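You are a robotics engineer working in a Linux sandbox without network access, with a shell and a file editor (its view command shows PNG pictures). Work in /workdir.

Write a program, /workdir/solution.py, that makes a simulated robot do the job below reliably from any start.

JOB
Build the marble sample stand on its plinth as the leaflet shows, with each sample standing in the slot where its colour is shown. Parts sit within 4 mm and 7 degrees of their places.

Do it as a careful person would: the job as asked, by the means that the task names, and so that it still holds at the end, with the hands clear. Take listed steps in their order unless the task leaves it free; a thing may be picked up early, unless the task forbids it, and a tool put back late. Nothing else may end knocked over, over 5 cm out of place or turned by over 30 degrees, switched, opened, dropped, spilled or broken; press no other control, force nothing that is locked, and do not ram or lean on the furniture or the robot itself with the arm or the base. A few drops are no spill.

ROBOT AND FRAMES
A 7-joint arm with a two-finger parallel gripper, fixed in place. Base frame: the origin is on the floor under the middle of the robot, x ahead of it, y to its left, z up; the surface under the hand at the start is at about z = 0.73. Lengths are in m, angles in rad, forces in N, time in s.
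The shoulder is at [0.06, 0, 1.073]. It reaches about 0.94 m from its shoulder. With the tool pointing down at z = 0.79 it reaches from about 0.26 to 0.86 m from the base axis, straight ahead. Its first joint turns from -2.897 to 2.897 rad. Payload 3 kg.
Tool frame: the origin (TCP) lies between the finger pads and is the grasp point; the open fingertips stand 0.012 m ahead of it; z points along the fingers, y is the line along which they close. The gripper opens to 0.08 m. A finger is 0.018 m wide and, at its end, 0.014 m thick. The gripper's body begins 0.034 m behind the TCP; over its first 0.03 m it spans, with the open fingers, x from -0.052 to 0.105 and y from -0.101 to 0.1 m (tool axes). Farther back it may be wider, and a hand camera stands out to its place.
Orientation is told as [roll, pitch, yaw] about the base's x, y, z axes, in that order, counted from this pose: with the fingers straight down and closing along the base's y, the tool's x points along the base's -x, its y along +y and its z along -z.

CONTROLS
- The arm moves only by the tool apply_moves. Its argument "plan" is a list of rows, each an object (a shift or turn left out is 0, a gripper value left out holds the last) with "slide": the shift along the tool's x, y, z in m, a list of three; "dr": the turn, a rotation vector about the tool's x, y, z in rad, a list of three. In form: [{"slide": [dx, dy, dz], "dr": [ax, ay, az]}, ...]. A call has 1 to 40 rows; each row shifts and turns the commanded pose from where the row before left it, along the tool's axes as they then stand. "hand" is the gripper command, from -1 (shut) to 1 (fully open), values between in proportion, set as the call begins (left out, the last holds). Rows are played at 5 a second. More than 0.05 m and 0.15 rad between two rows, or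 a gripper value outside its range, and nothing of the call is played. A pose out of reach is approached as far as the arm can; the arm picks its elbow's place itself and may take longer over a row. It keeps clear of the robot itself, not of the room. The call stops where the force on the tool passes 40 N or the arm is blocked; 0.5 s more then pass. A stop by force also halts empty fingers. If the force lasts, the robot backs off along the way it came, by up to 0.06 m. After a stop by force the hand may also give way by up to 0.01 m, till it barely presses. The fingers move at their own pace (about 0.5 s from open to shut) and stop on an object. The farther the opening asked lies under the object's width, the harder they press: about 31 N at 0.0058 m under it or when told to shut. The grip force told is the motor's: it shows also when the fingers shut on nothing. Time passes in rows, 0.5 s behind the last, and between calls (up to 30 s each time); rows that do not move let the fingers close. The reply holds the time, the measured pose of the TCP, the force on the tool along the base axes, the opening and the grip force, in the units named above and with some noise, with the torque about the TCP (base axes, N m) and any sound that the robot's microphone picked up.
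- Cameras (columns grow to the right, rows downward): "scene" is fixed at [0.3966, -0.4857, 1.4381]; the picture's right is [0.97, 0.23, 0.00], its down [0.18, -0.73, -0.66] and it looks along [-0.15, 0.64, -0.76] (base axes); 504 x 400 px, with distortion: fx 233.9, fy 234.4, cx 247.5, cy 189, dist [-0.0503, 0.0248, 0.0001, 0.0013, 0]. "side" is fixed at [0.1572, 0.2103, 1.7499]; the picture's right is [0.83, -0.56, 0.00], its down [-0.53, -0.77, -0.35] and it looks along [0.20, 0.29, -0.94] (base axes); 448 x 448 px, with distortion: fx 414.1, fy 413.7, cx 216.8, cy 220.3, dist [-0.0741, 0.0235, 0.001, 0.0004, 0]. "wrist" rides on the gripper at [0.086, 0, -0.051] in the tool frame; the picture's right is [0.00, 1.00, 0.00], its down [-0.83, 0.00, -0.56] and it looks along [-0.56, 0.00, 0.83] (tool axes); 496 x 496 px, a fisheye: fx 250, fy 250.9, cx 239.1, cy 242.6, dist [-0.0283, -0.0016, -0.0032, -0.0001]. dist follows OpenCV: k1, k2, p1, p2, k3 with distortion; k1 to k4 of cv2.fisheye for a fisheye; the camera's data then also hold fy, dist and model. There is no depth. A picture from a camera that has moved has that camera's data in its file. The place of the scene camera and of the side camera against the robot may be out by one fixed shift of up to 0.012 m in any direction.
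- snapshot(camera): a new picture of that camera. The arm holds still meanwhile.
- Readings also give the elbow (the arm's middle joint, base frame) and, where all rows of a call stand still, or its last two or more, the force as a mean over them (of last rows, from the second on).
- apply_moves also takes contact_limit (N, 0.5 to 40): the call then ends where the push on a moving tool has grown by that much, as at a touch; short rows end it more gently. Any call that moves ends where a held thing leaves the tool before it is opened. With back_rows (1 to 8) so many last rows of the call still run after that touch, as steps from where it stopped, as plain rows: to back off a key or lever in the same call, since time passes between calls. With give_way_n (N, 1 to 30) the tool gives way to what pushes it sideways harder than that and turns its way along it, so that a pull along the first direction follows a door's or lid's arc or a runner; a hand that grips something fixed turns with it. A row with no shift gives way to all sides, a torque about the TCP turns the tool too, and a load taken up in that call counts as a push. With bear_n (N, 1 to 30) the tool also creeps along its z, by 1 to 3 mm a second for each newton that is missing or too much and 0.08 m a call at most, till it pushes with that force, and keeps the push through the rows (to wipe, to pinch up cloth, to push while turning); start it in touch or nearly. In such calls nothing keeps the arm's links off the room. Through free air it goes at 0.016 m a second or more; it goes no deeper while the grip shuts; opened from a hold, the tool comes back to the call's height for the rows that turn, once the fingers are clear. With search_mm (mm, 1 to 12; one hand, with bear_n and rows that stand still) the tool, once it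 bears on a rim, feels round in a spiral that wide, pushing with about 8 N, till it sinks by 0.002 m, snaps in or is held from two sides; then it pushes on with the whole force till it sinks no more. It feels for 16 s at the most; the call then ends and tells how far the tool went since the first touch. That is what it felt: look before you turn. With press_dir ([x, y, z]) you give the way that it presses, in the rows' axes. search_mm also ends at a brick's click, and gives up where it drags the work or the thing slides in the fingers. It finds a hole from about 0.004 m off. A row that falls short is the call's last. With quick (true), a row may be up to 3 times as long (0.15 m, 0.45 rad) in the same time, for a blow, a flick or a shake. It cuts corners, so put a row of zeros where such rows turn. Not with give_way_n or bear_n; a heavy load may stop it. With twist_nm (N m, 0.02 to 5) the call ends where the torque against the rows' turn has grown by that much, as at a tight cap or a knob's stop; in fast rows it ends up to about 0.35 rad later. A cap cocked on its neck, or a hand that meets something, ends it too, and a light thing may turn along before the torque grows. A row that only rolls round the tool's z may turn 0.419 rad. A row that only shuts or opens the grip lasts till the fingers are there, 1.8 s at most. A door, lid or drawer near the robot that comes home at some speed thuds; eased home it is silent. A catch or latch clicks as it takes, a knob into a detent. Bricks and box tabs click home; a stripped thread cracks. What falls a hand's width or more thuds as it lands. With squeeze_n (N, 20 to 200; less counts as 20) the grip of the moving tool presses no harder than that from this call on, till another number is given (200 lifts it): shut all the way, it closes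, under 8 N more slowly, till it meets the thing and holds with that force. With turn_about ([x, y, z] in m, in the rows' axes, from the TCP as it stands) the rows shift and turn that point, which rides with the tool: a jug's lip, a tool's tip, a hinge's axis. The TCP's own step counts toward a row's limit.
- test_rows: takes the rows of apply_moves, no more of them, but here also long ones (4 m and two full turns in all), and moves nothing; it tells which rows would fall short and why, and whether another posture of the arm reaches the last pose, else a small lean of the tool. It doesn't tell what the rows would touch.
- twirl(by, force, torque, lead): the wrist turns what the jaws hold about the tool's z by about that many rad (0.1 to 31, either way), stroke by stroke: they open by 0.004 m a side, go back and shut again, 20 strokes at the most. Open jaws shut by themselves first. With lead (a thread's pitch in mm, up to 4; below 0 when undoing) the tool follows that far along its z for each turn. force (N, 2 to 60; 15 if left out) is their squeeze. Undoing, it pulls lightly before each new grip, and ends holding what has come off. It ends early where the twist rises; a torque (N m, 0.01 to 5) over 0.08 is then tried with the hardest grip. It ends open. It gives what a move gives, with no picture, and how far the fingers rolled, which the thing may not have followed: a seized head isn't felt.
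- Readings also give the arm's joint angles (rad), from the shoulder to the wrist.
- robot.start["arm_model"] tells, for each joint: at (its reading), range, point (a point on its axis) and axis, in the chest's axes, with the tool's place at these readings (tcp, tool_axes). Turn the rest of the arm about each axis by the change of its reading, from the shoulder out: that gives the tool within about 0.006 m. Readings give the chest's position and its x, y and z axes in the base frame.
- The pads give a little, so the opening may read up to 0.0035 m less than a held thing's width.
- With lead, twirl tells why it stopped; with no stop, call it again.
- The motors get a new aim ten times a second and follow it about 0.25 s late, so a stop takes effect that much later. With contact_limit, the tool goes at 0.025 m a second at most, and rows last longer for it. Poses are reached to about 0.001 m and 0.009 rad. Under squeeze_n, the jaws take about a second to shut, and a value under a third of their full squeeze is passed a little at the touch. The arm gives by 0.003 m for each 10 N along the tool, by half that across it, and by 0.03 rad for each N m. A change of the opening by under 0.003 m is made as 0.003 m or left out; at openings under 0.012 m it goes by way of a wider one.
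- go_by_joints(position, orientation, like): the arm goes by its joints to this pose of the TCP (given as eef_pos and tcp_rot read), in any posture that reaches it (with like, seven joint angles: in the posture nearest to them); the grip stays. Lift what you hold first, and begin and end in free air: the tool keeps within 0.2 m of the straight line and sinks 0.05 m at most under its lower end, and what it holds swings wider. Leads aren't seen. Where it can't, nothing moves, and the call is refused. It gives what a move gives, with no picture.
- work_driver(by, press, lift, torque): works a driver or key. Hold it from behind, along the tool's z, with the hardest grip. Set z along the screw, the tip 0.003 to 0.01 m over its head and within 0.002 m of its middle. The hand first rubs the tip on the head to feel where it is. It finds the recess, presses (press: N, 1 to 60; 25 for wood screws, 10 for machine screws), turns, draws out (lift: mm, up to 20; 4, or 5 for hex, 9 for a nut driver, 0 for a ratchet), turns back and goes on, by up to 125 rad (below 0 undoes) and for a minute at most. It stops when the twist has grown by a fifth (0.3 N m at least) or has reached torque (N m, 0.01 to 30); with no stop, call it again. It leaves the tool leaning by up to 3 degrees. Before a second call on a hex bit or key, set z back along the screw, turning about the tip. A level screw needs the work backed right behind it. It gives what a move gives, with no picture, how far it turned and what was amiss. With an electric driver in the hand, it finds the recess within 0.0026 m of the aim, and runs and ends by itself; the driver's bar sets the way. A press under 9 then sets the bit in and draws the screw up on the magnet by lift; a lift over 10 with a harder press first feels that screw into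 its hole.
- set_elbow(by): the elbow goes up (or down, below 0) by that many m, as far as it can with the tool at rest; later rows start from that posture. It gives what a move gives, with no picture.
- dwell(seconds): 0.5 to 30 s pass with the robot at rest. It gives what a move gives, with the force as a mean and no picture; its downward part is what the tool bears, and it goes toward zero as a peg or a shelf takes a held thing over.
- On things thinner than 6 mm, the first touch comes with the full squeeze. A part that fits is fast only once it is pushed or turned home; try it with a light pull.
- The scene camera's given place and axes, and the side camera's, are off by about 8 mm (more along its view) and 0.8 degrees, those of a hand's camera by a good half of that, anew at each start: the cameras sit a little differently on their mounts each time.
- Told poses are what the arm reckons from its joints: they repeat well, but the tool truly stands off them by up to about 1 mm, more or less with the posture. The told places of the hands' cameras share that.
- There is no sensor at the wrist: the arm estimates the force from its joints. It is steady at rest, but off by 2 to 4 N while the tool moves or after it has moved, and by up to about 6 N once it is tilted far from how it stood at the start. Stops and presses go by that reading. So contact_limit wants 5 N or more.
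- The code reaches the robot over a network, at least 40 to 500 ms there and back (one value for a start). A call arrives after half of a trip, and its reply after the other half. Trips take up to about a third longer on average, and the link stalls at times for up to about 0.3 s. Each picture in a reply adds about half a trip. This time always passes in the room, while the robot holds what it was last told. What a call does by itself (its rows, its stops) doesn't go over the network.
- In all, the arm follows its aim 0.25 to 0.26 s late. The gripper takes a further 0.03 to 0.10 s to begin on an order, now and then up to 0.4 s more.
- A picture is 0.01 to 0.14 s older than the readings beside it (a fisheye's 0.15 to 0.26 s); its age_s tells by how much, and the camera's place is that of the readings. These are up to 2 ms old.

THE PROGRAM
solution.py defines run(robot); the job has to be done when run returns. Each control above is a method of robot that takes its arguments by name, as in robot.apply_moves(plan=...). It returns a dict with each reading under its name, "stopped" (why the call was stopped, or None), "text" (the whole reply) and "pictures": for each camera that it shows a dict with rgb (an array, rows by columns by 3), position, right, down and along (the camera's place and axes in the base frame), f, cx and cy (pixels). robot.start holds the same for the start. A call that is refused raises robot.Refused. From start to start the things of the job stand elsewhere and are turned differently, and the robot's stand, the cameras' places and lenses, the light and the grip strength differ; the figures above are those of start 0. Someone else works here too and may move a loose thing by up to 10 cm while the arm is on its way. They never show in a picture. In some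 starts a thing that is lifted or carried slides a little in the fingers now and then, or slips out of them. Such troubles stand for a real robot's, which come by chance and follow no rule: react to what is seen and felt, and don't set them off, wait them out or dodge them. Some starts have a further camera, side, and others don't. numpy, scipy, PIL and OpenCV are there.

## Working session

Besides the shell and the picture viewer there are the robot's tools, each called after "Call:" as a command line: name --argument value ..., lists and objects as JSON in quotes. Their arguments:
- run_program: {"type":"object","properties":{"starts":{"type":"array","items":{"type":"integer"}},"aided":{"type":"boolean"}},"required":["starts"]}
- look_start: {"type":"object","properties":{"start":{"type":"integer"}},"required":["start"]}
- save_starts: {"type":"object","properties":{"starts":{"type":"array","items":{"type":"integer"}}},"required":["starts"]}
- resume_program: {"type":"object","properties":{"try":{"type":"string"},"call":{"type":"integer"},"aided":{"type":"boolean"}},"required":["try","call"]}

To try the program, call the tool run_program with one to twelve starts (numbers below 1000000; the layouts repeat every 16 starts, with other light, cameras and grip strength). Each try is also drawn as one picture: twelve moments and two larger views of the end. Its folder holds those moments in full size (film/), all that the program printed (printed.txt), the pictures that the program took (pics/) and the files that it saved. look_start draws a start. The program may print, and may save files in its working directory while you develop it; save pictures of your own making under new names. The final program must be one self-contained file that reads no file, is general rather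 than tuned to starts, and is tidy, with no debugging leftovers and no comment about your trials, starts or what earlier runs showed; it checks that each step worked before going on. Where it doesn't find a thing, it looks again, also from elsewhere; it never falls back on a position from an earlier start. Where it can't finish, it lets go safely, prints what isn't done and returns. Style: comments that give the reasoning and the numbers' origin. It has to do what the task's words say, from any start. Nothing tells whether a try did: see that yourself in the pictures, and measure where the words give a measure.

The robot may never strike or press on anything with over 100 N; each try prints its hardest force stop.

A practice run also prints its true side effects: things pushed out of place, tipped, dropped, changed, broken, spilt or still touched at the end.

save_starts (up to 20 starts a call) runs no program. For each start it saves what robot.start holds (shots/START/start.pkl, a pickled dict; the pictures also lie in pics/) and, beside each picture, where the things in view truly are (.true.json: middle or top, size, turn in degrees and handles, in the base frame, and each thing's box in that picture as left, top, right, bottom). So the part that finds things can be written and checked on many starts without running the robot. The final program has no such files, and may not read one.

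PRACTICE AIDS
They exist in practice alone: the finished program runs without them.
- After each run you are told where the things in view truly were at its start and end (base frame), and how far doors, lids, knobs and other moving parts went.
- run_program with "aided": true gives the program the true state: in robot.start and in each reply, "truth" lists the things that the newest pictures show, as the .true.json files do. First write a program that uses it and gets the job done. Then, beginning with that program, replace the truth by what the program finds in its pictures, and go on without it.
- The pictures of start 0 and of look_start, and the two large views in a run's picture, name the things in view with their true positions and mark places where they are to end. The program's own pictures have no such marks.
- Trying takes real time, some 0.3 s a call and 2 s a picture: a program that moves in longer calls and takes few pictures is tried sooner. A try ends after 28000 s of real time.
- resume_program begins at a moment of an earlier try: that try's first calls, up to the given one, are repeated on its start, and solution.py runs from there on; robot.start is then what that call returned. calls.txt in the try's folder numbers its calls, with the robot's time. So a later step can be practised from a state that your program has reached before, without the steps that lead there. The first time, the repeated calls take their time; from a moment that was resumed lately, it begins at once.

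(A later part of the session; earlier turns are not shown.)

```bash
cd /workdir && wc -l src/*.py && cat src/e_arm.py
```

```text
  216 src/a_geom.py
   61 src/b_view.py
  181 src/c_fit.py
  332 src/d_find.py
  173 src/e_arm.py
  293 src/f_plan.py
  299 src/g_bench.py
  373 src/h_job.py
 1928 total


SHOULDER = np.array([0.06, 0.0, 1.073])
STILL = {"slide": [0.0, 0.0, 0.0]}


def tool_at(x=0.0, y=0.0, z=0.0, yaw=0.0, tilt=0.0, lean=0.0):
    """A tool pose in a part's frame (mm, degrees). With no yaw the camera is at the part's front.

    Tilt is about the line along which the fingers close, and lowers the camera; lean is across it.
    """
    return (shift(x * MM, y * MM, z * MM) @ turn(Z * (90 + yaw) * DEG) @ turn(X * lean * DEG)
            @ turn(-Y * tilt * DEG) @ DOWN)


def looking_at(x, y, z, away, yaw=0.0, slant=20.0):
    """The tool pose that shows a point of a part's frame from `away` mm, `slant` off the vertical.

    With the tool upright, the part of the picture that the hand leaves free is centred at 20 degrees.
    """
    pose = tool_at(yaw=yaw, tilt=slant - 20)
    ray = apply(turn(Z * yaw * DEG) @ turn(X * slant * DEG), -Z)
    return shift(*(np.array([x, y, z]) - away * ray) * MM - apply(pose, MOUNT[:3, 3])) @ pose


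def over(tool, height):
    """A tool pose raised in the plane between the fingers, so that they pass a leaning part."""
    up = Z - tool[2, 1] * tool[:3, 1]
    return shift(*up * height / up[2]) @ tool


def wrist(pose):
    """How far the wrist is from the shoulder for a pose of the tool, and the last two joints' angles.

    By the arm's model the wrist lies 0.21 m behind the TCP and 0.088 m off the tool's axis. The
    elbow is up, 0.327 m from the shoulder and 0.393 m from the wrist, 0.21 rad off the forearm.
    """
    shoulder = apply(inv(pose), SHOULDER)
    angle = np.arctan2(shoulder[1], shoulder[0])
    out = apply(pose, np.array([0.088 * np.cos(angle), 0.088 * np.sin(angle), -0.21])) - SHOULDER
    stretch, level_out = np.linalg.norm(out), np.linalg.norm(out[:2])
    forearm = (np.arctan2(-out[2], level_out) + 0.21
               + np.arccos(np.clip((stretch ** 2 + 0.393 ** 2 - 0.327 ** 2) / 0.786 / stretch, -1, 1)))
    bend = np.arctan2(-pose[2, 2], pose[:2, 2] @ out[:2] / level_out) - forearm
    return stretch, bend, wrap(np.pi / 4 - angle) - np.pi / 4


def reachable(pose, reach=0.70, fold=0.2):
    """The stretched arm gives 0.719 m. The wrist bends to -0.57 and turns from -3.65 to 2.08 rad."""
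    stretch, bend, angle = wrist(pose)
    return (fold < stretch < reach and bend > -0.5 and -3.5 < angle < 1.95
            and np.linalg.norm(pose[:2, 3] - SHOULDER[:2]) > 0.24)


def between(a, b, spacing=0.045, swing=0.13):
    """Poses from a to b in a straight line, turning the way round that the last joint allows."""
    def split(pose):
        x, y, z, w = Rotation.from_matrix((pose @ DOWN)[:3, :3]).as_quat()
        bearing = np.arctan2(*(pose[1::-1, 3] - SHOULDER[1::-1])) + np.pi / 4
        yaw = bearing + wrap(2 * np.arctan2(z, w) - bearing)
        return np.r_[pose[:3, 3], as_six(turn(-Z * yaw) @ pose @ DOWN)[3:], yaw]

    first, change = split(a), split(b) - split(a)
    count = int(np.ceil(max(np.linalg.norm(change[:3]) / spacing,
                            (np.linalg.norm(change[3:6]) + abs(change[6])) / swing, 1e-6)))
    sevens = first + change * np.linspace(0, 1, count + 1)[1:, None]
    return [shift(*s[:3]) @ turn(Z * s[6]) @ turn(s[3:6]) @ DOWN for s in sevens]


class Arm:
    """Moves the tool to poses in the base frame and takes pictures with the wrist camera."""

    def __init__(self, robot):
        self.robot = robot
        self.mount, self.mount_error = MOUNT, np.eye(4)
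        # The told places of tool and camera disagree by up to 1 mm, though they are one body.
        # All is measured with the camera, so the tool's pose is counted from the camera's.
        self.to_camera = np.eye(4)
        self.take(robot.start)
        self.aim, self.landings, self.cramped = self.reading, 0, False

    def take(self, reply):
        turned = np.eye(4)
        turned[:3, :3] = Rotation.from_euler("xyz", reply["tcp_rot"]).as_matrix()
        self.reading = shift(*reply["eef_pos"]) @ turned @ DOWN
        self.width, self.force = reply["grip_width"], np.array(reply["ft_force"])
        self.stopped = reply["stopped"]

    @property
    def pose(self):
        return self.reading @ self.to_camera

    @property
    def target(self):
        return self.aim @ self.to_camera

    def look(self, picture=None):
        picture = picture or self.robot.snapshot(camera="wrist")["pictures"]["wrist"]
        view = View(picture, self.width, self.mount_error, self.mount)
        self.to_camera = inv(self.reading) @ view.hand
        return view

    def play(self, poses, rest=0, **options):
        """Runs through poses, one a row, and then rests for some rows. False if it was stopped."""
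        rows, begin = [], self.aim
        for pose in poses:
            pose = pose @ inv(self.to_camera)
            six = as_six(inv(self.aim) @ pose)
            rows.append({"slide": six[:3].tolist(), "dr": six[3:].tolist()})
            self.aim = pose
        rows += [STILL] * rest
        for first in range(0, len(rows), 40):
            self.take(self.robot.apply_moves(plan=rows[first:first + 40], **options))
            if self.stopped:
                break
        # Rows add to the commanded pose, which is never told. After a long way or a stop, the
        # reading is the best guess of it; over short ways the readings' scatter is averaged out.
        far = np.linalg.norm(as_six(inv(begin) @ self.aim) * [1, 1, 1, 0.2, 0.2, 0.2]) > 0.03
        self.landings = 0 if far or self.stopped else min(self.landings + 1, 2)
        self.miss = as_six(inv(self.aim) @ self.reading)
        self.aim = step(as_six(self.aim @ step(self.miss / (self.landings + 1))))
        return not self.stopped

    def line(self, targets, **pace):
        poses = [self.target]
        for target in targets:
            # The arm follows 0.25 s late, so a pause at each corner keeps it from being cut.
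            poses += [poses[-1]] * (len(poses) > 1) + between(poses[-1], target, **pace)
        return poses[1:]

    def go(self, *targets, rest=2, spacing=0.045, **options):
        """Goes through free air."""
        if not self.play(self.line(targets, spacing=spacing), rest, **options):
            raise Trouble(f"the arm was stopped on its way ({self.stopped})")
        if np.linalg.norm(self.miss[:3]) > 6 * MM or np.linalg.norm(self.miss[3:]) > 3 * DEG:
            self.cramped = True
            raise Trouble("the arm fell short of its aim")

    def unwind(self):
        """If the arm has worked itself into a joint's end, takes it back to its first posture.

        Such a move may sink by 0.05 m, so it is made 0.4 m over the table.
        """
        if self.cramped:
            start, self.cramped = self.robot.start, False
            self.play(self.line([raised(self.pose, max(1.13 - self.pose[2, 3], 0))]))
            with suppress(self.robot.Refused):
                self.take(self.robot.go_by_joints(position=[*start["eef_pos"][:2], 1.13],
                                                  orientation=list(start["tcp_rot"]),
                                                  like=list(start["joint angles"])))
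            self.aim, self.landings = self.reading, 0

    def settle(self, target):
        """Goes to a pose close by. Joints at rest stick, so all are set moving by a small detour."""
        detour = shift(2 * MM, 2 * MM, 5 * MM) @ target @ turn(np.full(3, 0.015))
        if not self.play(self.line([detour, target]), 4):
            raise Trouble(f"the arm was stopped on its way ({self.stopped})")

    def feel(self, *legs, limit=7.0):
        """Creeps through (pose, metres a row) legs until something is touched. True if it was."""
        poses = [self.target]
        for target, spacing in legs:
            poses += between(poses[-1], target, spacing, 10 * spacing)
        return not self.play(poses[1:], contact_limit=limit)

    def search(self):
        """Feels for a hole within 3 mm of the rim that the load rests on, and presses it down."""
        self.take(self.robot.apply_moves(plan=[STILL] * 2, bear_n=8, search_mm=3,
                                         press_dir=(-self.reading[2, :3]).tolist()))
        self.aim, self.landings = self.reading, 0

    def open(self, width):
        self.play([], 1, hand=float(np.clip(width / 0.04 - 1, -1, 1)))
```

```bash
cd /workdir && cat src/h_job.py
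```

```text
def in_plane(shift_x, shift_z, degrees):
    """A slide between the pads (mm), with a turn about the line along which they close."""
    return np.array([shift_x * MM, 0, shift_z * MM, 0, degrees * DEG, 0])


class Hold:
    """A part in the fingers. `pose` is where it was last seen in the tool frame."""

    # The pads centre a part and square it up. In their plane it is where it stood, which is
    # known better in height than along the table.
    SQUARED = np.array([0, 0.3 * MM, 0, 0.3 * DEG, 0, 0.3 * DEG])
    FIRM = SQUARED + in_plane(0.6, 0.4, 0.4)
    # Its weight and the rims that it meets push it up or down and turn it, but not sideways.
    SLID = SQUARED + in_plane(0.8, 10, 10)
    SLIDES = [in_plane(0, z, degrees) for z in (0, 5, 10, -5) for degrees in (0, -4, 4, -8, 8)]

    def __init__(self, part, grip, hand):
        self.part, self.grip = part, grip
        x, _, z, _, about_y, _ = as_six(inv(hand) @ part.pose @ grip.taking)
        self.pose = self.taken = shift(x, 0, z) @ turn(Y * about_y) @ inv(grip.tool)
        self.level = turn(Y * np.arctan2(-hand[2, 0], -hand[2, 2]))
        self.merit = 0.7

    def load(self):
        return apply(self.pose, self.part.shape.skin)

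    def posed(self, view):
        return [(self.part.shape, view.hand @ self.pose)]

    def fit(self, view, others, sigma, span=None, start=(0,) * 6):
        shape, pose = self.part.shape, view.hand @ self.taken
        points = apply(pose, shape.core)
        points = points[view.open_to(points, others)]
        if len(points) < 4:
            raise Trouble("it is hidden in the fingers")
        tint = np.median(tint_of(log_light(sample_image(view.light, view.pixels(points)))), 0)
        return Fit([view], [(shape, pose)], view.hand @ self.level, sigma, others, span, start, tint)

    def measure(self, view, others):
        """Sees where the part is in the fingers. It may have slid, or been turned by a rim."""
        near = self.fit(view, others, self.FIRM)
        far = self.fit(view, others, self.SLID, in_plane(1, 3, 2))
        if max(near.merit, far.merit) < self.merit - 0.12:
            far = best_fit(self.fit(view, others, self.SLID, in_plane(1, 3, 2), start)
                           for start in self.SLIDES)
        note("hold", near.six / loose(1, 1, 1, 1), near.support, near.merit, round(near.count), "far", far.six[[0, 2, 4]] / [MM, MM, DEG], far.merit)
        if far.merit > near.merit + 0.15:
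            self.taken = inv(view.hand) @ far.move @ view.hand @ self.taken
            near = self.fit(view, others, self.FIRM)
        if near.merit < 0.25:
            raise Trouble("it doesn't show in the fingers")
        self.pose, self.merit = inv(view.hand) @ near.move @ view.hand @ self.taken, near.merit


class Job:
    """Takes the parts one by one and puts them in, checking each step."""

    # After a part has met a rim, it is aimed to one side and the other (mm); the play is 1.5 mm.
    # A cheek or a sample doesn't tell on which side it was stopped, so x and y take turns.
    SIDESTEPS = (0, 0.7, -0.7, 1.4, -1.4, 0, 2.1, -2.1, 0)
    DODGES = ((0, 0), (0, 0.8), (0, -0.8), (0.7, 0), (-0.7, 0), (0, 1.6), (0, -1.6), (1.3, 0),
              (-1.3, 0))

    def __init__(self, robot):
        self.arm = Arm(robot)
        self.bench = Bench(self.arm)
        self.centred = False

    @property
    def hold(self):
        return self.bench.hold

    def travel(self, target, opening=None):
        """Goes to target clear of things, and sets the fingers on the way if an opening is given."""
        load = self.hold and self.hold.load()
        way = self.bench.space().route(self.arm.pose, target, opening or self.arm.width, load)
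        if opening and abs(opening - self.arm.width) > 2 * MM:
            if len(way) > 1:
                self.arm.go(way.pop(0), rest=0)
            self.arm.open(opening)
        self.arm.go(*way, rest=3)

    def views_from(self, poses):
        """Yields pictures from those of the poses that the hand can get to."""
        for pose in poses:
            load = self.hold and self.hold.load()
            if reachable(pose, fold=0.28) and self.bench.space().room(pose, 0.08, load) > 15 * MM:
                try:
                    self.travel(pose, None if self.hold else 0.08)
                except Trouble:
                    self.arm.unwind()
                else:
                    yield self.bench.look()

    def views_of(self, point):
        """Yields pictures of a place on the table from several sides."""
        # No two searches get quite the same views, so what misled one needn't mislead the next.
        bearing = np.arctan2(*(point[1::-1] - SHOULDER[1::-1])) + RANDOM.uniform(-20, 20) * DEG
        frame = shift(*point[:2], self.bench.table) @ turn(Z * (bearing - np.pi / 2))
        return self.views_from(frame @ looking_at(0, 0, 20, *spot) for spot in AROUND)

    def seek(self, part):
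        """Looks for a part that isn't where it should be: close by, and then all over the bench."""
        bench, views = self.bench, []
        for view in islice(self.views_of(part.middle()), 3):
            views.append(view)
            if part.base and not bench.follow(view, part.base):
                bench.relocate(view, part.base)
            if part.base is bench.plinth and bench.confirm(view, part):
                return
        if views and bench.spot(views, part, 0.25):
            return
        for spot in OVERVIEWS + FURTHER:
            # One far view gives a rough pose only, which close ones have to bear out.
            for view in self.views_from([bench.plinth.pose @ looking_at(*spot)]):
                last = part.pose
                if bench.spot([view], part, 1):
                    if bench.spot(list(islice(self.views_of(part.middle()), 3)), part, 0.2):
                        return
                    part.pose, part.base, part.lost = last, None, True
        raise Trouble("it can't be found")

    def take(self, part, grip):
        bench, arm = self.bench, self.arm
        self.travel(over(part.pose @ grip.taking, LIFT), grip.opening)
        view = bench.look()
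        # In a holder the part has only its play; seen with the holder, it is placed much better.
        if part.base and bench.follow(view, part.base):
            fit = bench.refit([view], part, part.pose, loose(0.4, 0.2, 0.2, 0.4))
        else:
            fit = bench.refit([view], part, part.pose, loose(3, 1.5, 0.3, 2), loose(4, 0, 0, 3))
        note("colour", bench.colour_shows(view, part, fit.pose))
        if fit.merit < (0.65 if part.shape is RAIL else 0.35):
            raise Trouble("it is not where it was")
        part.pose = fit.pose
        tool = part.pose @ grip.taking
        if arm.feel((over(tool, LIFT - 5 * MM), 2 * MM), (tool, 5 * MM), limit=10):
            raise Trouble("the hand met something on its way down")
        arm.play([tool], 2)
        note("at grip", six(inv(tool) @ arm.pose))
        hold = Hold(part, grip, arm.pose)
        arm.open(0)
        note("closed", arm.width * 1000, arm.force)
        # The pads give a little, so the opening may read up to 3.5 mm under the part's width.
        if not -4 * MM < arm.width - grip.width < 1.5 * MM:
            raise Trouble("the fingers did not close on it")
        bench.hold, part.base = hold, None
        # Out along its slot, which holds it by 18 mm at most.
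        if arm.feel((over(tool, 0.022), 3 * MM), limit=20):
            raise Trouble("it does not come up")
        arm.go(over(tool, 0.05), rest=1)

    def centre_on(self, view):
        """Learns from the first part held where the middle of the fingers is, across the picture."""
        fit = self.hold.fit(view, self.bench.standing(), Hold.FIRM + np.r_[3 * MM * Y, 0, 0, 0],
                            np.r_[3 * MM * Y, 0, 0, 0])
        note("centre", fit.six / loose(1, 1, 1, 1), fit.merit)
        if fit.merit > 0.6:
            aside = shift(y=fit.six[1])
            self.arm.mount, self.centred = inv(aside) @ self.arm.mount, True
            self.arm.to_camera, view.hand = self.arm.to_camera @ aside, view.hand @ aside

    def holding(self):
        return self.hold and self.arm.width > self.hold.grip.width - 4 * MM

    def see_hold(self):
        """Takes a picture, and sees in it where the part is in the fingers."""
        if not self.holding():
            raise Trouble("it has slipped out")
        view = self.bench.look()
        if not self.centred:
            self.centre_on(view)
        self.hold.measure(view, self.bench.standing())
        return view

    def sight(self, hosts=False):
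        """Sees the held part and the stand in one picture. Gives the part's pose."""
        bench, view = self.bench, self.see_hold()
        held = self.hold.posed(view)
        if not bench.follow(view, bench.plinth, held):
            return None
        # The parts that will carry it may have shifted in their own play.
        for host, _ in self.hold.part.seats * hosts:
            if host.base:
                fit = bench.refit([view], host, host.pose, loose(0.5, 0.05, 0.1, 0.3), held=held)
                if fit.merit > 0.55 and fit.count > 15:
                    host.pose = fit.pose
        return held[0][1]

    def come_over(self, part):
        """Brings the held part over its seat, and finds the stand again if that has been moved."""
        self.see_hold()
        for _ in range(2):
            self.travel(raised(part.goal(), SINK[part.shape] + 0.02) @ inv(self.hold.pose))
            if self.sight(hosts=True) is not None:
                return
            for view in islice(self.views_of(self.bench.plinth.middle()), 1):
                self.bench.relocate(view, self.bench.plinth, self.hold.posed(view))
        raise Trouble("the stand is not where it was")

    def line_up(self, part, hover):
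        """Holds the part at a pose counted from its place. Gives how much too high it ends up."""
        wanted = apply(hover, CORNERS[part.shape]) - CORNERS[part.shape]
        # The arm lands within about 0.3 mm, so a closer landing is waited for a few times only.
        for allowed in (0.45, 0.5, 0.6, 0.7, 0.8, 1.0, 1.5):
            self.arm.settle(part.goal() @ hover @ inv(self.hold.pose))
            pose = self.sight()
            if pose is not None:
                misses = part.misses(pose) - wanted
                note("off", misses.mean(0) * 1000, np.abs(misses[:, :2]).max(0) * 1000)
                if np.abs(misses[:, :2]).max() < allowed * MM:
                    return misses[:, 2].mean()
        raise Trouble("it can't be lined up with its seat")

    def lower(self, part, dodge, force):
        """One try at putting the held part in. Gives its corners' heights over the floor."""
        arm, dodge, short = self.arm, shift(*np.array(dodge) * MM), self.hold.grip.short
        hover, *way = [dodge @ pose for pose in WAYS_IN[part.shape]]
        too_high = self.line_up(part, hover)
        goal = part.goal()
        tool = inv(hover) @ inv(goal) @ arm.target
        # Aimed 2 mm past the floor, it is pressed home.
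        for k, pose in enumerate(way + [raised(dodge, short or -2 * MM)]):
            if arm.feel((goal @ raised(pose, -too_high) @ tool, 1.2 * MM), limit=force) and k == 0:
                break
        if part.shape is SAMPLE:
            if part.misses(arm.pose @ self.hold.pose)[:, 2].mean() > max(short + MM, 5 * MM):
                note("search")
                arm.search()
        # A part that rests on a rim by one end turns in the fingers and is hardly felt.
        pose = self.sight()
        return part.misses(arm.pose @ self.hold.pose if pose is None else pose)[:, 2]

    def put_in(self, part):
        short, stops = self.hold.grip.short, [0, 0]
        self.come_over(part)
        for attempt, dodge in enumerate(self.DODGES):
            if part.shape in NOTCH:
                dodge = [self.SIDESTEPS[n] for n in stops]
            heights = self.lower(part, dodge, 7 + attempt)
            note("down", part.name, bool(self.arm.stopped), heights * 1000, dodge, self.arm.force)
            if heights.max() < (short + 1.5 * MM if short else 3 * MM):
                break
            # In its seats but short by a notch's depth, a part has missed along its length.
            if part.shape in NOTCH:
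                stops[int(abs(heights.max() - SINK[part.shape] + NOTCH[part.shape]) < 3 * MM)] += 1
            self.arm.go(raised(self.arm.pose, SINK[part.shape] + 5 * MM - heights.min()),
                        spacing=5 * MM)
        else:
            raise Trouble("it does not go in")
        self.release(part.goal())
        part.base = self.bench.plinth
        view = self.bench.look()
        if not (self.bench.follow(view, part.base) and self.bench.confirm(view, part)):
            self.seek(part)

    def release(self, place):
        """Opens the fingers by 3 mm a side and draws them up."""
        hold, self.bench.hold = self.hold, None
        hold.part.pose, hold.part.lost = place, True
        self.arm.open(hold.grip.release)
        self.arm.go(over(self.arm.pose, LIFT + 5 * MM), spacing=0.015)

    def set_down(self, place):
        """Puts the held part down. It may have slid, so the table is felt for."""
        arm, tool = self.arm, place @ inv(self.hold.pose)
        self.travel(raised(tool, 0.035))
        if not self.holding():
            raise Trouble("it has slipped out")
        if not arm.feel((raised(tool, 0.012), 2.5 * MM), (raised(tool, -0.012), 1.2 * MM), limit=8):
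            raise Trouble("the table was not felt under it")
        note("set down", (arm.pose[2, 3] - tool[2, 3]) * 1000, bool(arm.stopped))
        self.release(place)

    def let_go(self):
        """Frees the hand after a trouble: what it still holds is put down on the table."""
        arm, bench, hold = self.arm, self.bench, self.hold
        if self.holding():
            # It may sit in a slot, and not as was thought, so it first goes straight up.
            if bench.space().room(arm.pose, arm.width, hold.load()) < 15 * MM:
                arm.feel((over(arm.pose, 0.05), 4 * MM), limit=20)
            space, part, to_tool = bench.space(), hold.part, inv(hold.pose)
            places = (place for rest in RESTS[part.shape]
                      for place in space.ways_down(part, to_tool, hold.grip.release,
                                                   bench.free_places(part, rest)))
            for place in islice(places, 0, 12, 4):
                with suppress(Trouble):
                    return self.set_down(place)
        if self.holding():
            arm.feel((raised(arm.pose, bench.table - arm.pose[2, 3]), 2 * MM), limit=8)
            return self.release(arm.pose @ hold.pose)
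        if hold:
            # It has fallen from the hand.
            pose, bench.hold = arm.pose @ hold.pose, None
            hold.part.pose = raised(pose, bench.table - apply(pose, hold.part.shape.skin)[:, 2].min())
        if bench.space().room(arm.pose, arm.width) < 10 * MM:
            arm.open(arm.width + 6 * MM)
            arm.go(over(arm.pose, LIFT), spacing=0.015)

    def build(self, part):
        """Brings one part into the stand, whatever has become of it. False if that fails."""
        bench, troubles = self.bench, 0
        for _ in range(12):
            grip = None
            try:
                if part.lost:
                    self.seek(part)
                if part.base is bench.plinth:
                    return True
                if any(host is part for other in bench.group(bench.plinth) for host, _ in other.seats):
                    raise Trouble("it is out of place, but other parts stand on it")
                grip, place = bench.plan(part)
                note("grip", part.name, grip.cost, six(grip.tool @ DOWN), six(grip.rock)[3], grip.short * 1000, np.array(wrist(part.pose @ grip.taking)), place is not None and six(place))
                self.take(part, grip)
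                if place is None:
                    self.put_in(part)
                else:
                    self.set_down(place)
            except Trouble as trouble:
                print(f"The {part.name}: {trouble}.")
                note("TROUBLE", part.name, trouble, (self.arm.stopped or "")[:60], self.arm.width * 1000)
                with suppress(Trouble):
                    self.let_go()
                self.arm.unwind()
                part.lost = True
                part.failed_grips += [grip] if grip else []
                # With no grip to try, one more look is all that can help.
                troubles += grip is None
                if troubles == 2:
                    break
        return False

    def inspect(self):
        """Looks at the stand from the front and both sides. Parts not seen in it count as lost."""
        bench = self.bench
        doubtful = [part for part in bench.parts if part.base is bench.plinth]
        for view in self.views_from(bench.plinth.pose @ looking_at(*spot) for spot in INSPECTION):
            if not bench.follow(view, bench.plinth):
                bench.relocate(view, bench.plinth)
            doubtful = [part for part in doubtful if not bench.confirm(view, part)]
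            if not doubtful:
                break
        for part in doubtful:
            part.lost = True

    def missing(self):
        return [part for part in self.bench.parts if part.lost or part.base is not self.bench.plinth]

    def do(self, picture):
        self.bench.survey(picture)
        for _ in range(3):
            # A sample that can't be got at may be easier once the others have left the rack.
            for part in self.missing():
                if not self.build(part) and part.shape is not SAMPLE:
                    raise Trouble(f"the {part.name} could not be put in")
            self.inspect()
            if not self.missing():
                return
        raise Trouble("not all of the parts could be put in")


def run(robot):
    job = Job(robot)
    try:
        job.do(robot.start["pictures"]["wrist"])
        print("The stand is built, and every part was seen in its place.")
    except (Trouble, robot.Refused) as trouble:
        with suppress(Trouble, robot.Refused):
            job.let_go()
        left = ", ".join(part.name for part in job.missing()) or "all of the parts"
        print(f"Stopped, since {trouble}. Not in place: {left}.")
```

```bash
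cd /workdir && cat src/f_plan.py
```

```text
class Part:
    """A thing on the table.

    looks: the test for its colour.  base: the holder or plinth that it stands in, if any.
    seats: for a part of the stand, the things that carry it there, each with its place on them.
    lost: whether its pose is only the last one known.
    """

    def __init__(self, name, shape, pose, looks, base=None):
        self.name, self.shape, self.pose, self.looks, self.base = name, shape, pose, looks, base
        self.seats, self.lost, self.failed_grips = [], False, []
        self.home = (base, inv(base.pose) @ pose) if base else None

    def middle(self):
        return apply(self.pose, self.shape.centre)

    def goal(self):
        """Its place in the stand: in one seat, or across two."""
        places = [host.pose @ seat for host, seat in self.seats]
        if len(places) == 1:
            return places[0]
        left, right = (place[:3, 3] for place in places)
        across = right - left
        return (shift(*(left + right) / 2) @ turn(Z * np.arctan2(across[1], across[0]))
                @ turn(-Y * np.arcsin(across[2] / np.linalg.norm(across))))

    def misses(self, pose):
        """How far the corners of its foot are from their places, along the stand's axes."""
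        return apply(inv(self.goal()) @ pose, CORNERS[self.shape]) - CORNERS[self.shape]

    def stands_at(self, place, pose):
        """Whether pose is at a place, with some of the 4 mm and 7 degrees allowed to spare."""
        error, corners = inv(place) @ pose, CORNERS[self.shape]
        return (np.linalg.norm(apply(error, corners) - corners, axis=1).max() < 3.3 * MM
                and np.linalg.norm(as_six(error)[3:]) < 5 * DEG)


def posed(parts):
    return [(part.shape, part.pose) for part in parts]


# How far each part sinks from the first touch of its seat to the floor.
SINK = {CHEEK: CHEEK_DEPTH * MM, SAMPLE: SAMPLE_DEPTH * MM, RAIL: (12 + RAIL_NOTCH) * MM,
        HEADER: (174 - FORK[1] + HEADER_NOTCH) * MM}
# The poses, counted from its place, through which a part goes in. The first is 3 mm over the rim.
# A cheek is seen end on, which tells least where it is along its slot. So its heel goes in first,
# 2.5 mm short of the slot's end, is pushed back to that end, and then its toe is lowered.
HEEL_DOWN = shift(y=56 * MM) @ turn(-X * 3 * DEG) @ shift(y=-56 * MM)
WAYS_IN = {shape: [shift(z=sink + 3 * MM)] for shape, sink in SINK.items()}
WAYS_IN[CHEEK] = [shift(0, y * MM, (CHEEK_DEPTH + z) * MM) @ lean for y, z, lean in (
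    (-2.5, 3, HEEL_DOWN), (-2.5, -3, HEEL_DOWN), (1.5, -3, HEEL_DOWN), (1.2, -4, HERE))]
# The far end of a rail or the header is hidden by the hand. So it is laid on the back rims of its
# seats and drawn forward under light pressure: each end drops in as it comes over its seat.
NOTCH = {RAIL: RAIL_NOTCH * MM, HEADER: HEADER_NOTCH * MM}
SWEEP = ((0, 2), (1.5, 1.5), (1.5, -1.2), (-2, -2.5), (1, -3.5), (0, -4.5))
WAYS_IN.update({shape: WAYS_IN[shape] + [shift(0, y * MM, SINK[shape] - notch + z * MM)
                                         for y, z in SWEEP] for shape, notch in NOTCH.items()})
# The corners that must pass the rims of the seat.
CORNERS = {CHEEK: lattice([-6, 6], [-56, 56], [0]) * MM,
           SAMPLE: lattice([-25, 25], [-6, 6], [0]) * MM,
           RAIL: lattice([-CHEEK_X, CHEEK_X], [0], [-24]) * MM,
           HEADER: lattice([-CHEEK_X, CHEEK_X], [0], [0]) * MM}


def resting(shape, *turns):
    """Poses of a shape laid over the origin: upright, and turned by (axis, degrees) from that."""
    poses = [turn(axis * degrees * DEG) @ shift(*-shape.centre) for axis, degrees in ((X, 0), *turns)]
    return [raised(pose, -apply(pose, shape.skin)[:, 2].min()) for pose in poses]


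# The ways in which a part can rest. One grip turns each into an earlier one.
ABOUT_X, ABOUT_Y = ((X, 90), (X, -90)), ((Y, 90), (Y, -90))
RESTS = {SAMPLE: resting(SAMPLE, *ABOUT_X), CHEEK: resting(CHEEK, (X, -90), *ABOUT_Y),
         RAIL: resting(RAIL, *ABOUT_Y, *ABOUT_X, (X, 180)),
         HEADER: resting(HEADER, *ABOUT_Y, *ABOUT_X)}
# The turns that leave a part's outline the same.
HALF_TURN = turn(Z * np.pi)
TWINS = {CHEEK: [HERE], HEADER: [HERE, HALF_TURN], RAIL: [HERE, HALF_TURN],
         SAMPLE: [shift(*SAMPLE.centre) @ flip @ turn(Y * angle) @ shift(*-SAMPLE.centre)
                  for flip in (HERE, HALF_TURN) for angle in all_round(360, 90)]}


class Grip:
    """One way to hold a part; figures in mm and degrees.

    tool: the tool's pose in the part's frame.  width: the part's thickness between the pads.
    cost: lower is better.  spare: the room beside each pad as the fingers come down.
    rock: how the part is tipped in its holder's play as it is taken.
    short: how far over the floor of its seat it is let go.
    """

    def __init__(self, tool, width, cost, spare=6.0, rock=0.0, short=0.0):
        self.tool, self.width, self.cost = tool, width * MM, cost
        self.short, self.opening = short * MM, (width + 2 * spare) * MM
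        self.rock = shift(z=6 * MM) @ turn(X * rock * DEG) @ shift(z=-6 * MM)
        self.taking = self.rock @ tool
        self.release = self.width + 6 * MM

    def suits(self, pose):
        """A slot's play lets a part be tipped up to 7 degrees off the upright, and no farther."""
        return self.rock[2, 1] == 0 or (pose @ self.rock)[2, 2] > np.cos(7 * DEG)


def tip_depth(tilt):
    """How far the lowest corner of a fingertip, 18 mm wide and 12 mm ahead, lies under the TCP."""
    return 12 * np.cos(tilt * DEG) + 9 * abs(np.sin(tilt * DEG))


def cheek_grips():
    # By its faces at the upper step, near its centre of mass, tilted to pass in front of the post.
    return [Grip(tool_at(0, y, z, tilt=tilt), 12, (abs(tilt - 30) + abs(y - 2) + z - 70) / 10)
            for tilt in (25, 30, 35, 40, 45) for y in (2, -4) for z in (70, 76)]


def rail_grips():
    # Across its width, with the fingertips 4 mm off the table.
    return [Grip(tool_at(x, 0, tip_depth(tilt) - 20, yaw, tilt), 28,
                 abs(x) / 20 + abs(tilt) / 8 + (6 - spare) / 2, spare)
            for x in (0, -15, 15, -31, 31, -50, 50, -70, 70) for yaw in (-90, 90)
            for tilt in (0, 12, -12, 24, -24) for spare in (6, 3)]


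def header_grips():
    # By its faces. Held nearer to the camera's end, that end shows in the picture. It can be
    # tipped forward in the rack's slot, which keeps the hand off what stands behind it.
    return [Grip(tool_at(side * x, 0, z, side * 90, tilt), 6,
                 abs(x - 45) / 25 + abs(tilt) / 15 + rock / 3 + (z - 36) / 6,
                 max(6, 3 + 0.75 * rock), rock)
            for side in (1, -1) for x in (45, 65, 80, 25, 0, -25, -45, -65, -80) for z in (36, 42)
            for tilt in (0, 10, 15, 20, 30, -15, -30) for rock in (0, 3, 6, 11, 16)]


def sample_grips():
    # By its narrow sides. A finger doesn't fit between two samples in the stand, so the last of a
    # row is held by its top 7 mm and let go in the slot, with the fingers just over its neighbours.
    grips = []
    for tilt in (0, 10, 20, 25, 30, 35, 40):
        ahead = np.clip(12 * np.sin(tilt * DEG) - 9 * np.cos(tilt * DEG), -3, 3) if tilt else 0
        for depth, short in ((20, 0), (15, 0), (7, 8.3)):
            tool = tool_at(0, -ahead * bool(short), 50 + tip_depth(tilt) - depth, 0, tilt)
            cost = short + tilt / 10 if short else abs(tilt - 10) / 15 + (20 - depth) / 5
            grips.append(Grip(tool, 50, cost, 5, short=short))
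    return grips


# The grips that put a part into the stand.
GRIPS = {CHEEK: cheek_grips(), RAIL: rail_grips(), HEADER: header_grips(), SAMPLE: sample_grips()}
# Where else a part can be pinched: the axis that the fingers close along, its width there, and
# spots in its middle plane, those near its centre of mass first.
RAIL_SPOTS = lattice([0, -31, 31, -62, 62, -90, 90, -104, 104], [0], [-12])
PINCHES = {
    SAMPLE: [(Y, 12, lattice([0, -12, 12], [0], [37, 25, 13])),
             (X, 50, lattice([0], [0], [25, 33, 41, 12])), (Z, 50, lattice([0, -13, 13], [0], [25]))],
    CHEEK: [(X, 12, [(0, 10, 68), (0, -35, 28), (0, 0, 15), (0, 40, 15), (0, 46, 140)]),
            (Y, 64.5, [(0, 23.75, 68)]), (Y, 20, [(0, 46, 110), (0, 46, 140)])],
    RAIL: [(Y, 28, RAIL_SPOTS), (Z, 24, RAIL_SPOTS)],
    HEADER: [(Y, 6, lattice([0, -45, 45, -88, 88], [0], [34, 12])),
             (Z, 46, lattice([0, -45, 45, -88, 88], [0], [23]))]}


def pinches(shape, pose):
    """Grips on a part in any pose, to move it to a better place. The fingertips pass a spot by
    10 mm if there is room, and a hand tilted by about 45 degrees can give it a quarter turn."""
    grips = []
    for axis, width, spots in PINCHES[shape]:
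        for closing in (pose[:3, :3] @ axis, pose[:3, :3] @ -axis):
            if abs(closing[2]) > 0.65:
                continue
            down = (closing[2] * closing - Z) / np.sqrt(1 - closing[2] ** 2)
            hand = np.eye(4)
            hand[:3, :3] = np.c_[np.cross(closing, down), closing, down]
            for k, spot in enumerate(np.array(spots) * MM):
                hand[:3, 3] = apply(pose, spot)
                for tilt, past, spare in lattice([0, -20, 20, -40, 40, -45, 45, -50, 50],
                                                 [10, 4.5, 2], [6, 3]):
                    tool = hand @ shift(z=(past - tip_depth(tilt)) * MM) @ turn(Y * tilt * DEG)
                    cost = k / 5 + abs(tilt) / 20 + (10 - past) / 3 + (6 - spare) / 2
                    grips.append(Grip(inv(pose) @ tool, width, cost + 3 * abs(closing[2]), spare))
    return grips


BODY_SKIN = skin(np.r_[HAND_BODY, HAND_CAMERA], 6 * MM)
LIFT = 0.04     # the hand comes down this far to take a part, and goes up as far on leaving it


def strain(tool):
    """A cost for poses near the limits of the arm; infinite beyond them."""
    if tool[2, 2] > -0.5 or not (reachable(tool, 0.713) and reachable(over(tool, LIFT), 0.713)):
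        return np.inf
    stretch, bend, angle = wrist(tool)
    return ((max(stretch - 0.66, 0) / 0.02) ** 2 + max(0.35 - stretch, 0) / 0.04
            + max(-bend, 0) * 4 + max(abs(angle + np.pi / 4) - 1.8, 0) * 2)


@cache
def finger_skin(opening):
    return skin(fingers(opening), 5 * MM)


class Space:
    """The room that the table and some things, given as (shape, pose), leave for the hand."""

    FAR = 0.03      # as good as any greater distance

    def __init__(self, things, table):
        self.things, self.table = things, table
        corners = np.reshape([apply(pose, shape.corners) for shape, pose in things], (-1, 8, 3))
        self.low, self.high = corners.min(1) - self.FAR, corners.max(1) + self.FAR

    def gap(self, points):
        """The least distance of points from anything."""
        least = min(self.FAR, points[:, 2].min() - self.table)
        points = points[points[:, 2] < self.high[:, 2].max(initial=0)]
        near = (self.low < points.max(0, initial=-9)) & (self.high > points.min(0, initial=9))
        for shape, pose in compress(self.things, near.all(1)):
            local = apply(inv(pose), points)
            local = local[((local > shape.bounds[:, 0] - least)
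                           & (local < shape.bounds[:, 1] + least)).all(1)]
            if least > 0 and len(local):
                least = min(least, distance(shape.solids, local).min())
        return least

    def room(self, tool, opening, load=None, need=-np.inf):
        """How near the hand, and what it holds, comes to things. Fingers may come nearer."""
        least = self.gap(apply(tool, finger_skin(round(opening, 4)))) + 3.5 * MM
        if least > need:
            body = BODY_SKIN if load is None else np.r_[BODY_SKIN, load]
            least = min(least, self.gap(apply(tool, body)))
        return least

    def admits(self, tool, opening):
        """Whether the open hand can come straight down to tool."""
        return all(self.room(over(tool, up), opening, need=4 * MM) > 4 * MM
                   for up in (0, 0.015, LIFT))

    def beside(self, shape, pose):
        return Space(self.things + [(shape, pose)], self.table)

    def route(self, start, target, opening, load=None):
        """Up, across and down to target, 15 mm clear of things and no higher than need be."""
        def free(a, b, need):
            return all(reachable(pose, 0.715) and self.room(pose, opening, load) > need
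                       for pose in between(a, b, 0.02, 0.1))

        ends = [self.room(end, opening, load) for end in (start, target)]
        if ends[0] < 3 * MM and reachable(raised(start, 0.02), 0.715):
            # In or close to a seat, nothing may move sideways.
            return [raised(start, 0.02)] + self.route(raised(start, 0.02), target, opening, load)
        if ends[0] > 15 * MM and free(start, target, 15 * MM):
            return [target]
        ends = [np.clip(end - MM, MM, 4 * MM) for end in ends]
        top = max(start[2, 3], target[2, 3])
        # At the edges of its reach the arm can't rise without making for the middle of it.
        for up, back in sorted(lattice(np.arange(0, 0.25, 0.03), [0, 0.04, 0.08, 0.14]), key=sum):
            via = []
            for end in (start, target):
                inward = np.r_[SHOULDER[:2] - end[:2, 3], 0]
                inward *= np.sign(np.linalg.norm(inward) - 0.45) / np.linalg.norm(inward)
                via.append(shift(*inward * back) @ raised(end, top + up - end[2, 3]))
            if (free(via[0], via[0], 15 * MM) and free(via[0], via[1], 15 * MM)
                    and free(start, via[0], ends[0]) and free(via[1], target, ends[1])):
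                return via + [target]
        raise Trouble("there is no free way for the hand")

    def moves(self, part, poses, grips, places):
        """Yields (pose, grip, place) for the ways to bring a part to a place, best first.

        The places are all the same way up. Several poses are twins of one another.
        """
        def leaving(grip, place):
            return raised(place, grip.short) @ grip.tool

        options, bare = [], Space([], self.table)
        for grip in grips:
            if places and leaving(grip, places[0])[2, 2] < -0.5:
                cost = grip.cost + (strain(leaving(grip, places[0])) if len(places) == 1 else 0)
                failed = sum(np.allclose(g.tool, grip.tool, atol=0.02) for g in part.failed_grips)
                options += [(cost + failed + strain(pose @ grip.taking), pose, grip)
                            for pose in poses if grip.suits(pose)]
        for cost, pose, grip in sorted(options, key=lambda option: option[0]):
            if (cost < np.inf and bare.admits(leaving(grip, places[0]), grip.release) and
                    self.beside(part.shape, pose @ grip.rock).admits(pose @ grip.taking, grip.opening)):
                for place in self.ways_down(part, grip.tool, grip.release, places, grip.short):
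                    yield pose, grip, place

    def ways_down(self, part, tool, opening, places, short=0.0):
        """Yields the places where a part can be let go, those that suit the arm best first."""
        tools = [raised(place, short) @ tool for place in places]
        for cost, k in sorted((strain(tool), k) for k, tool in enumerate(tools)):
            if cost < np.inf and self.beside(part.shape, places[k]).admits(tools[k], opening):
                yield places[k]
```

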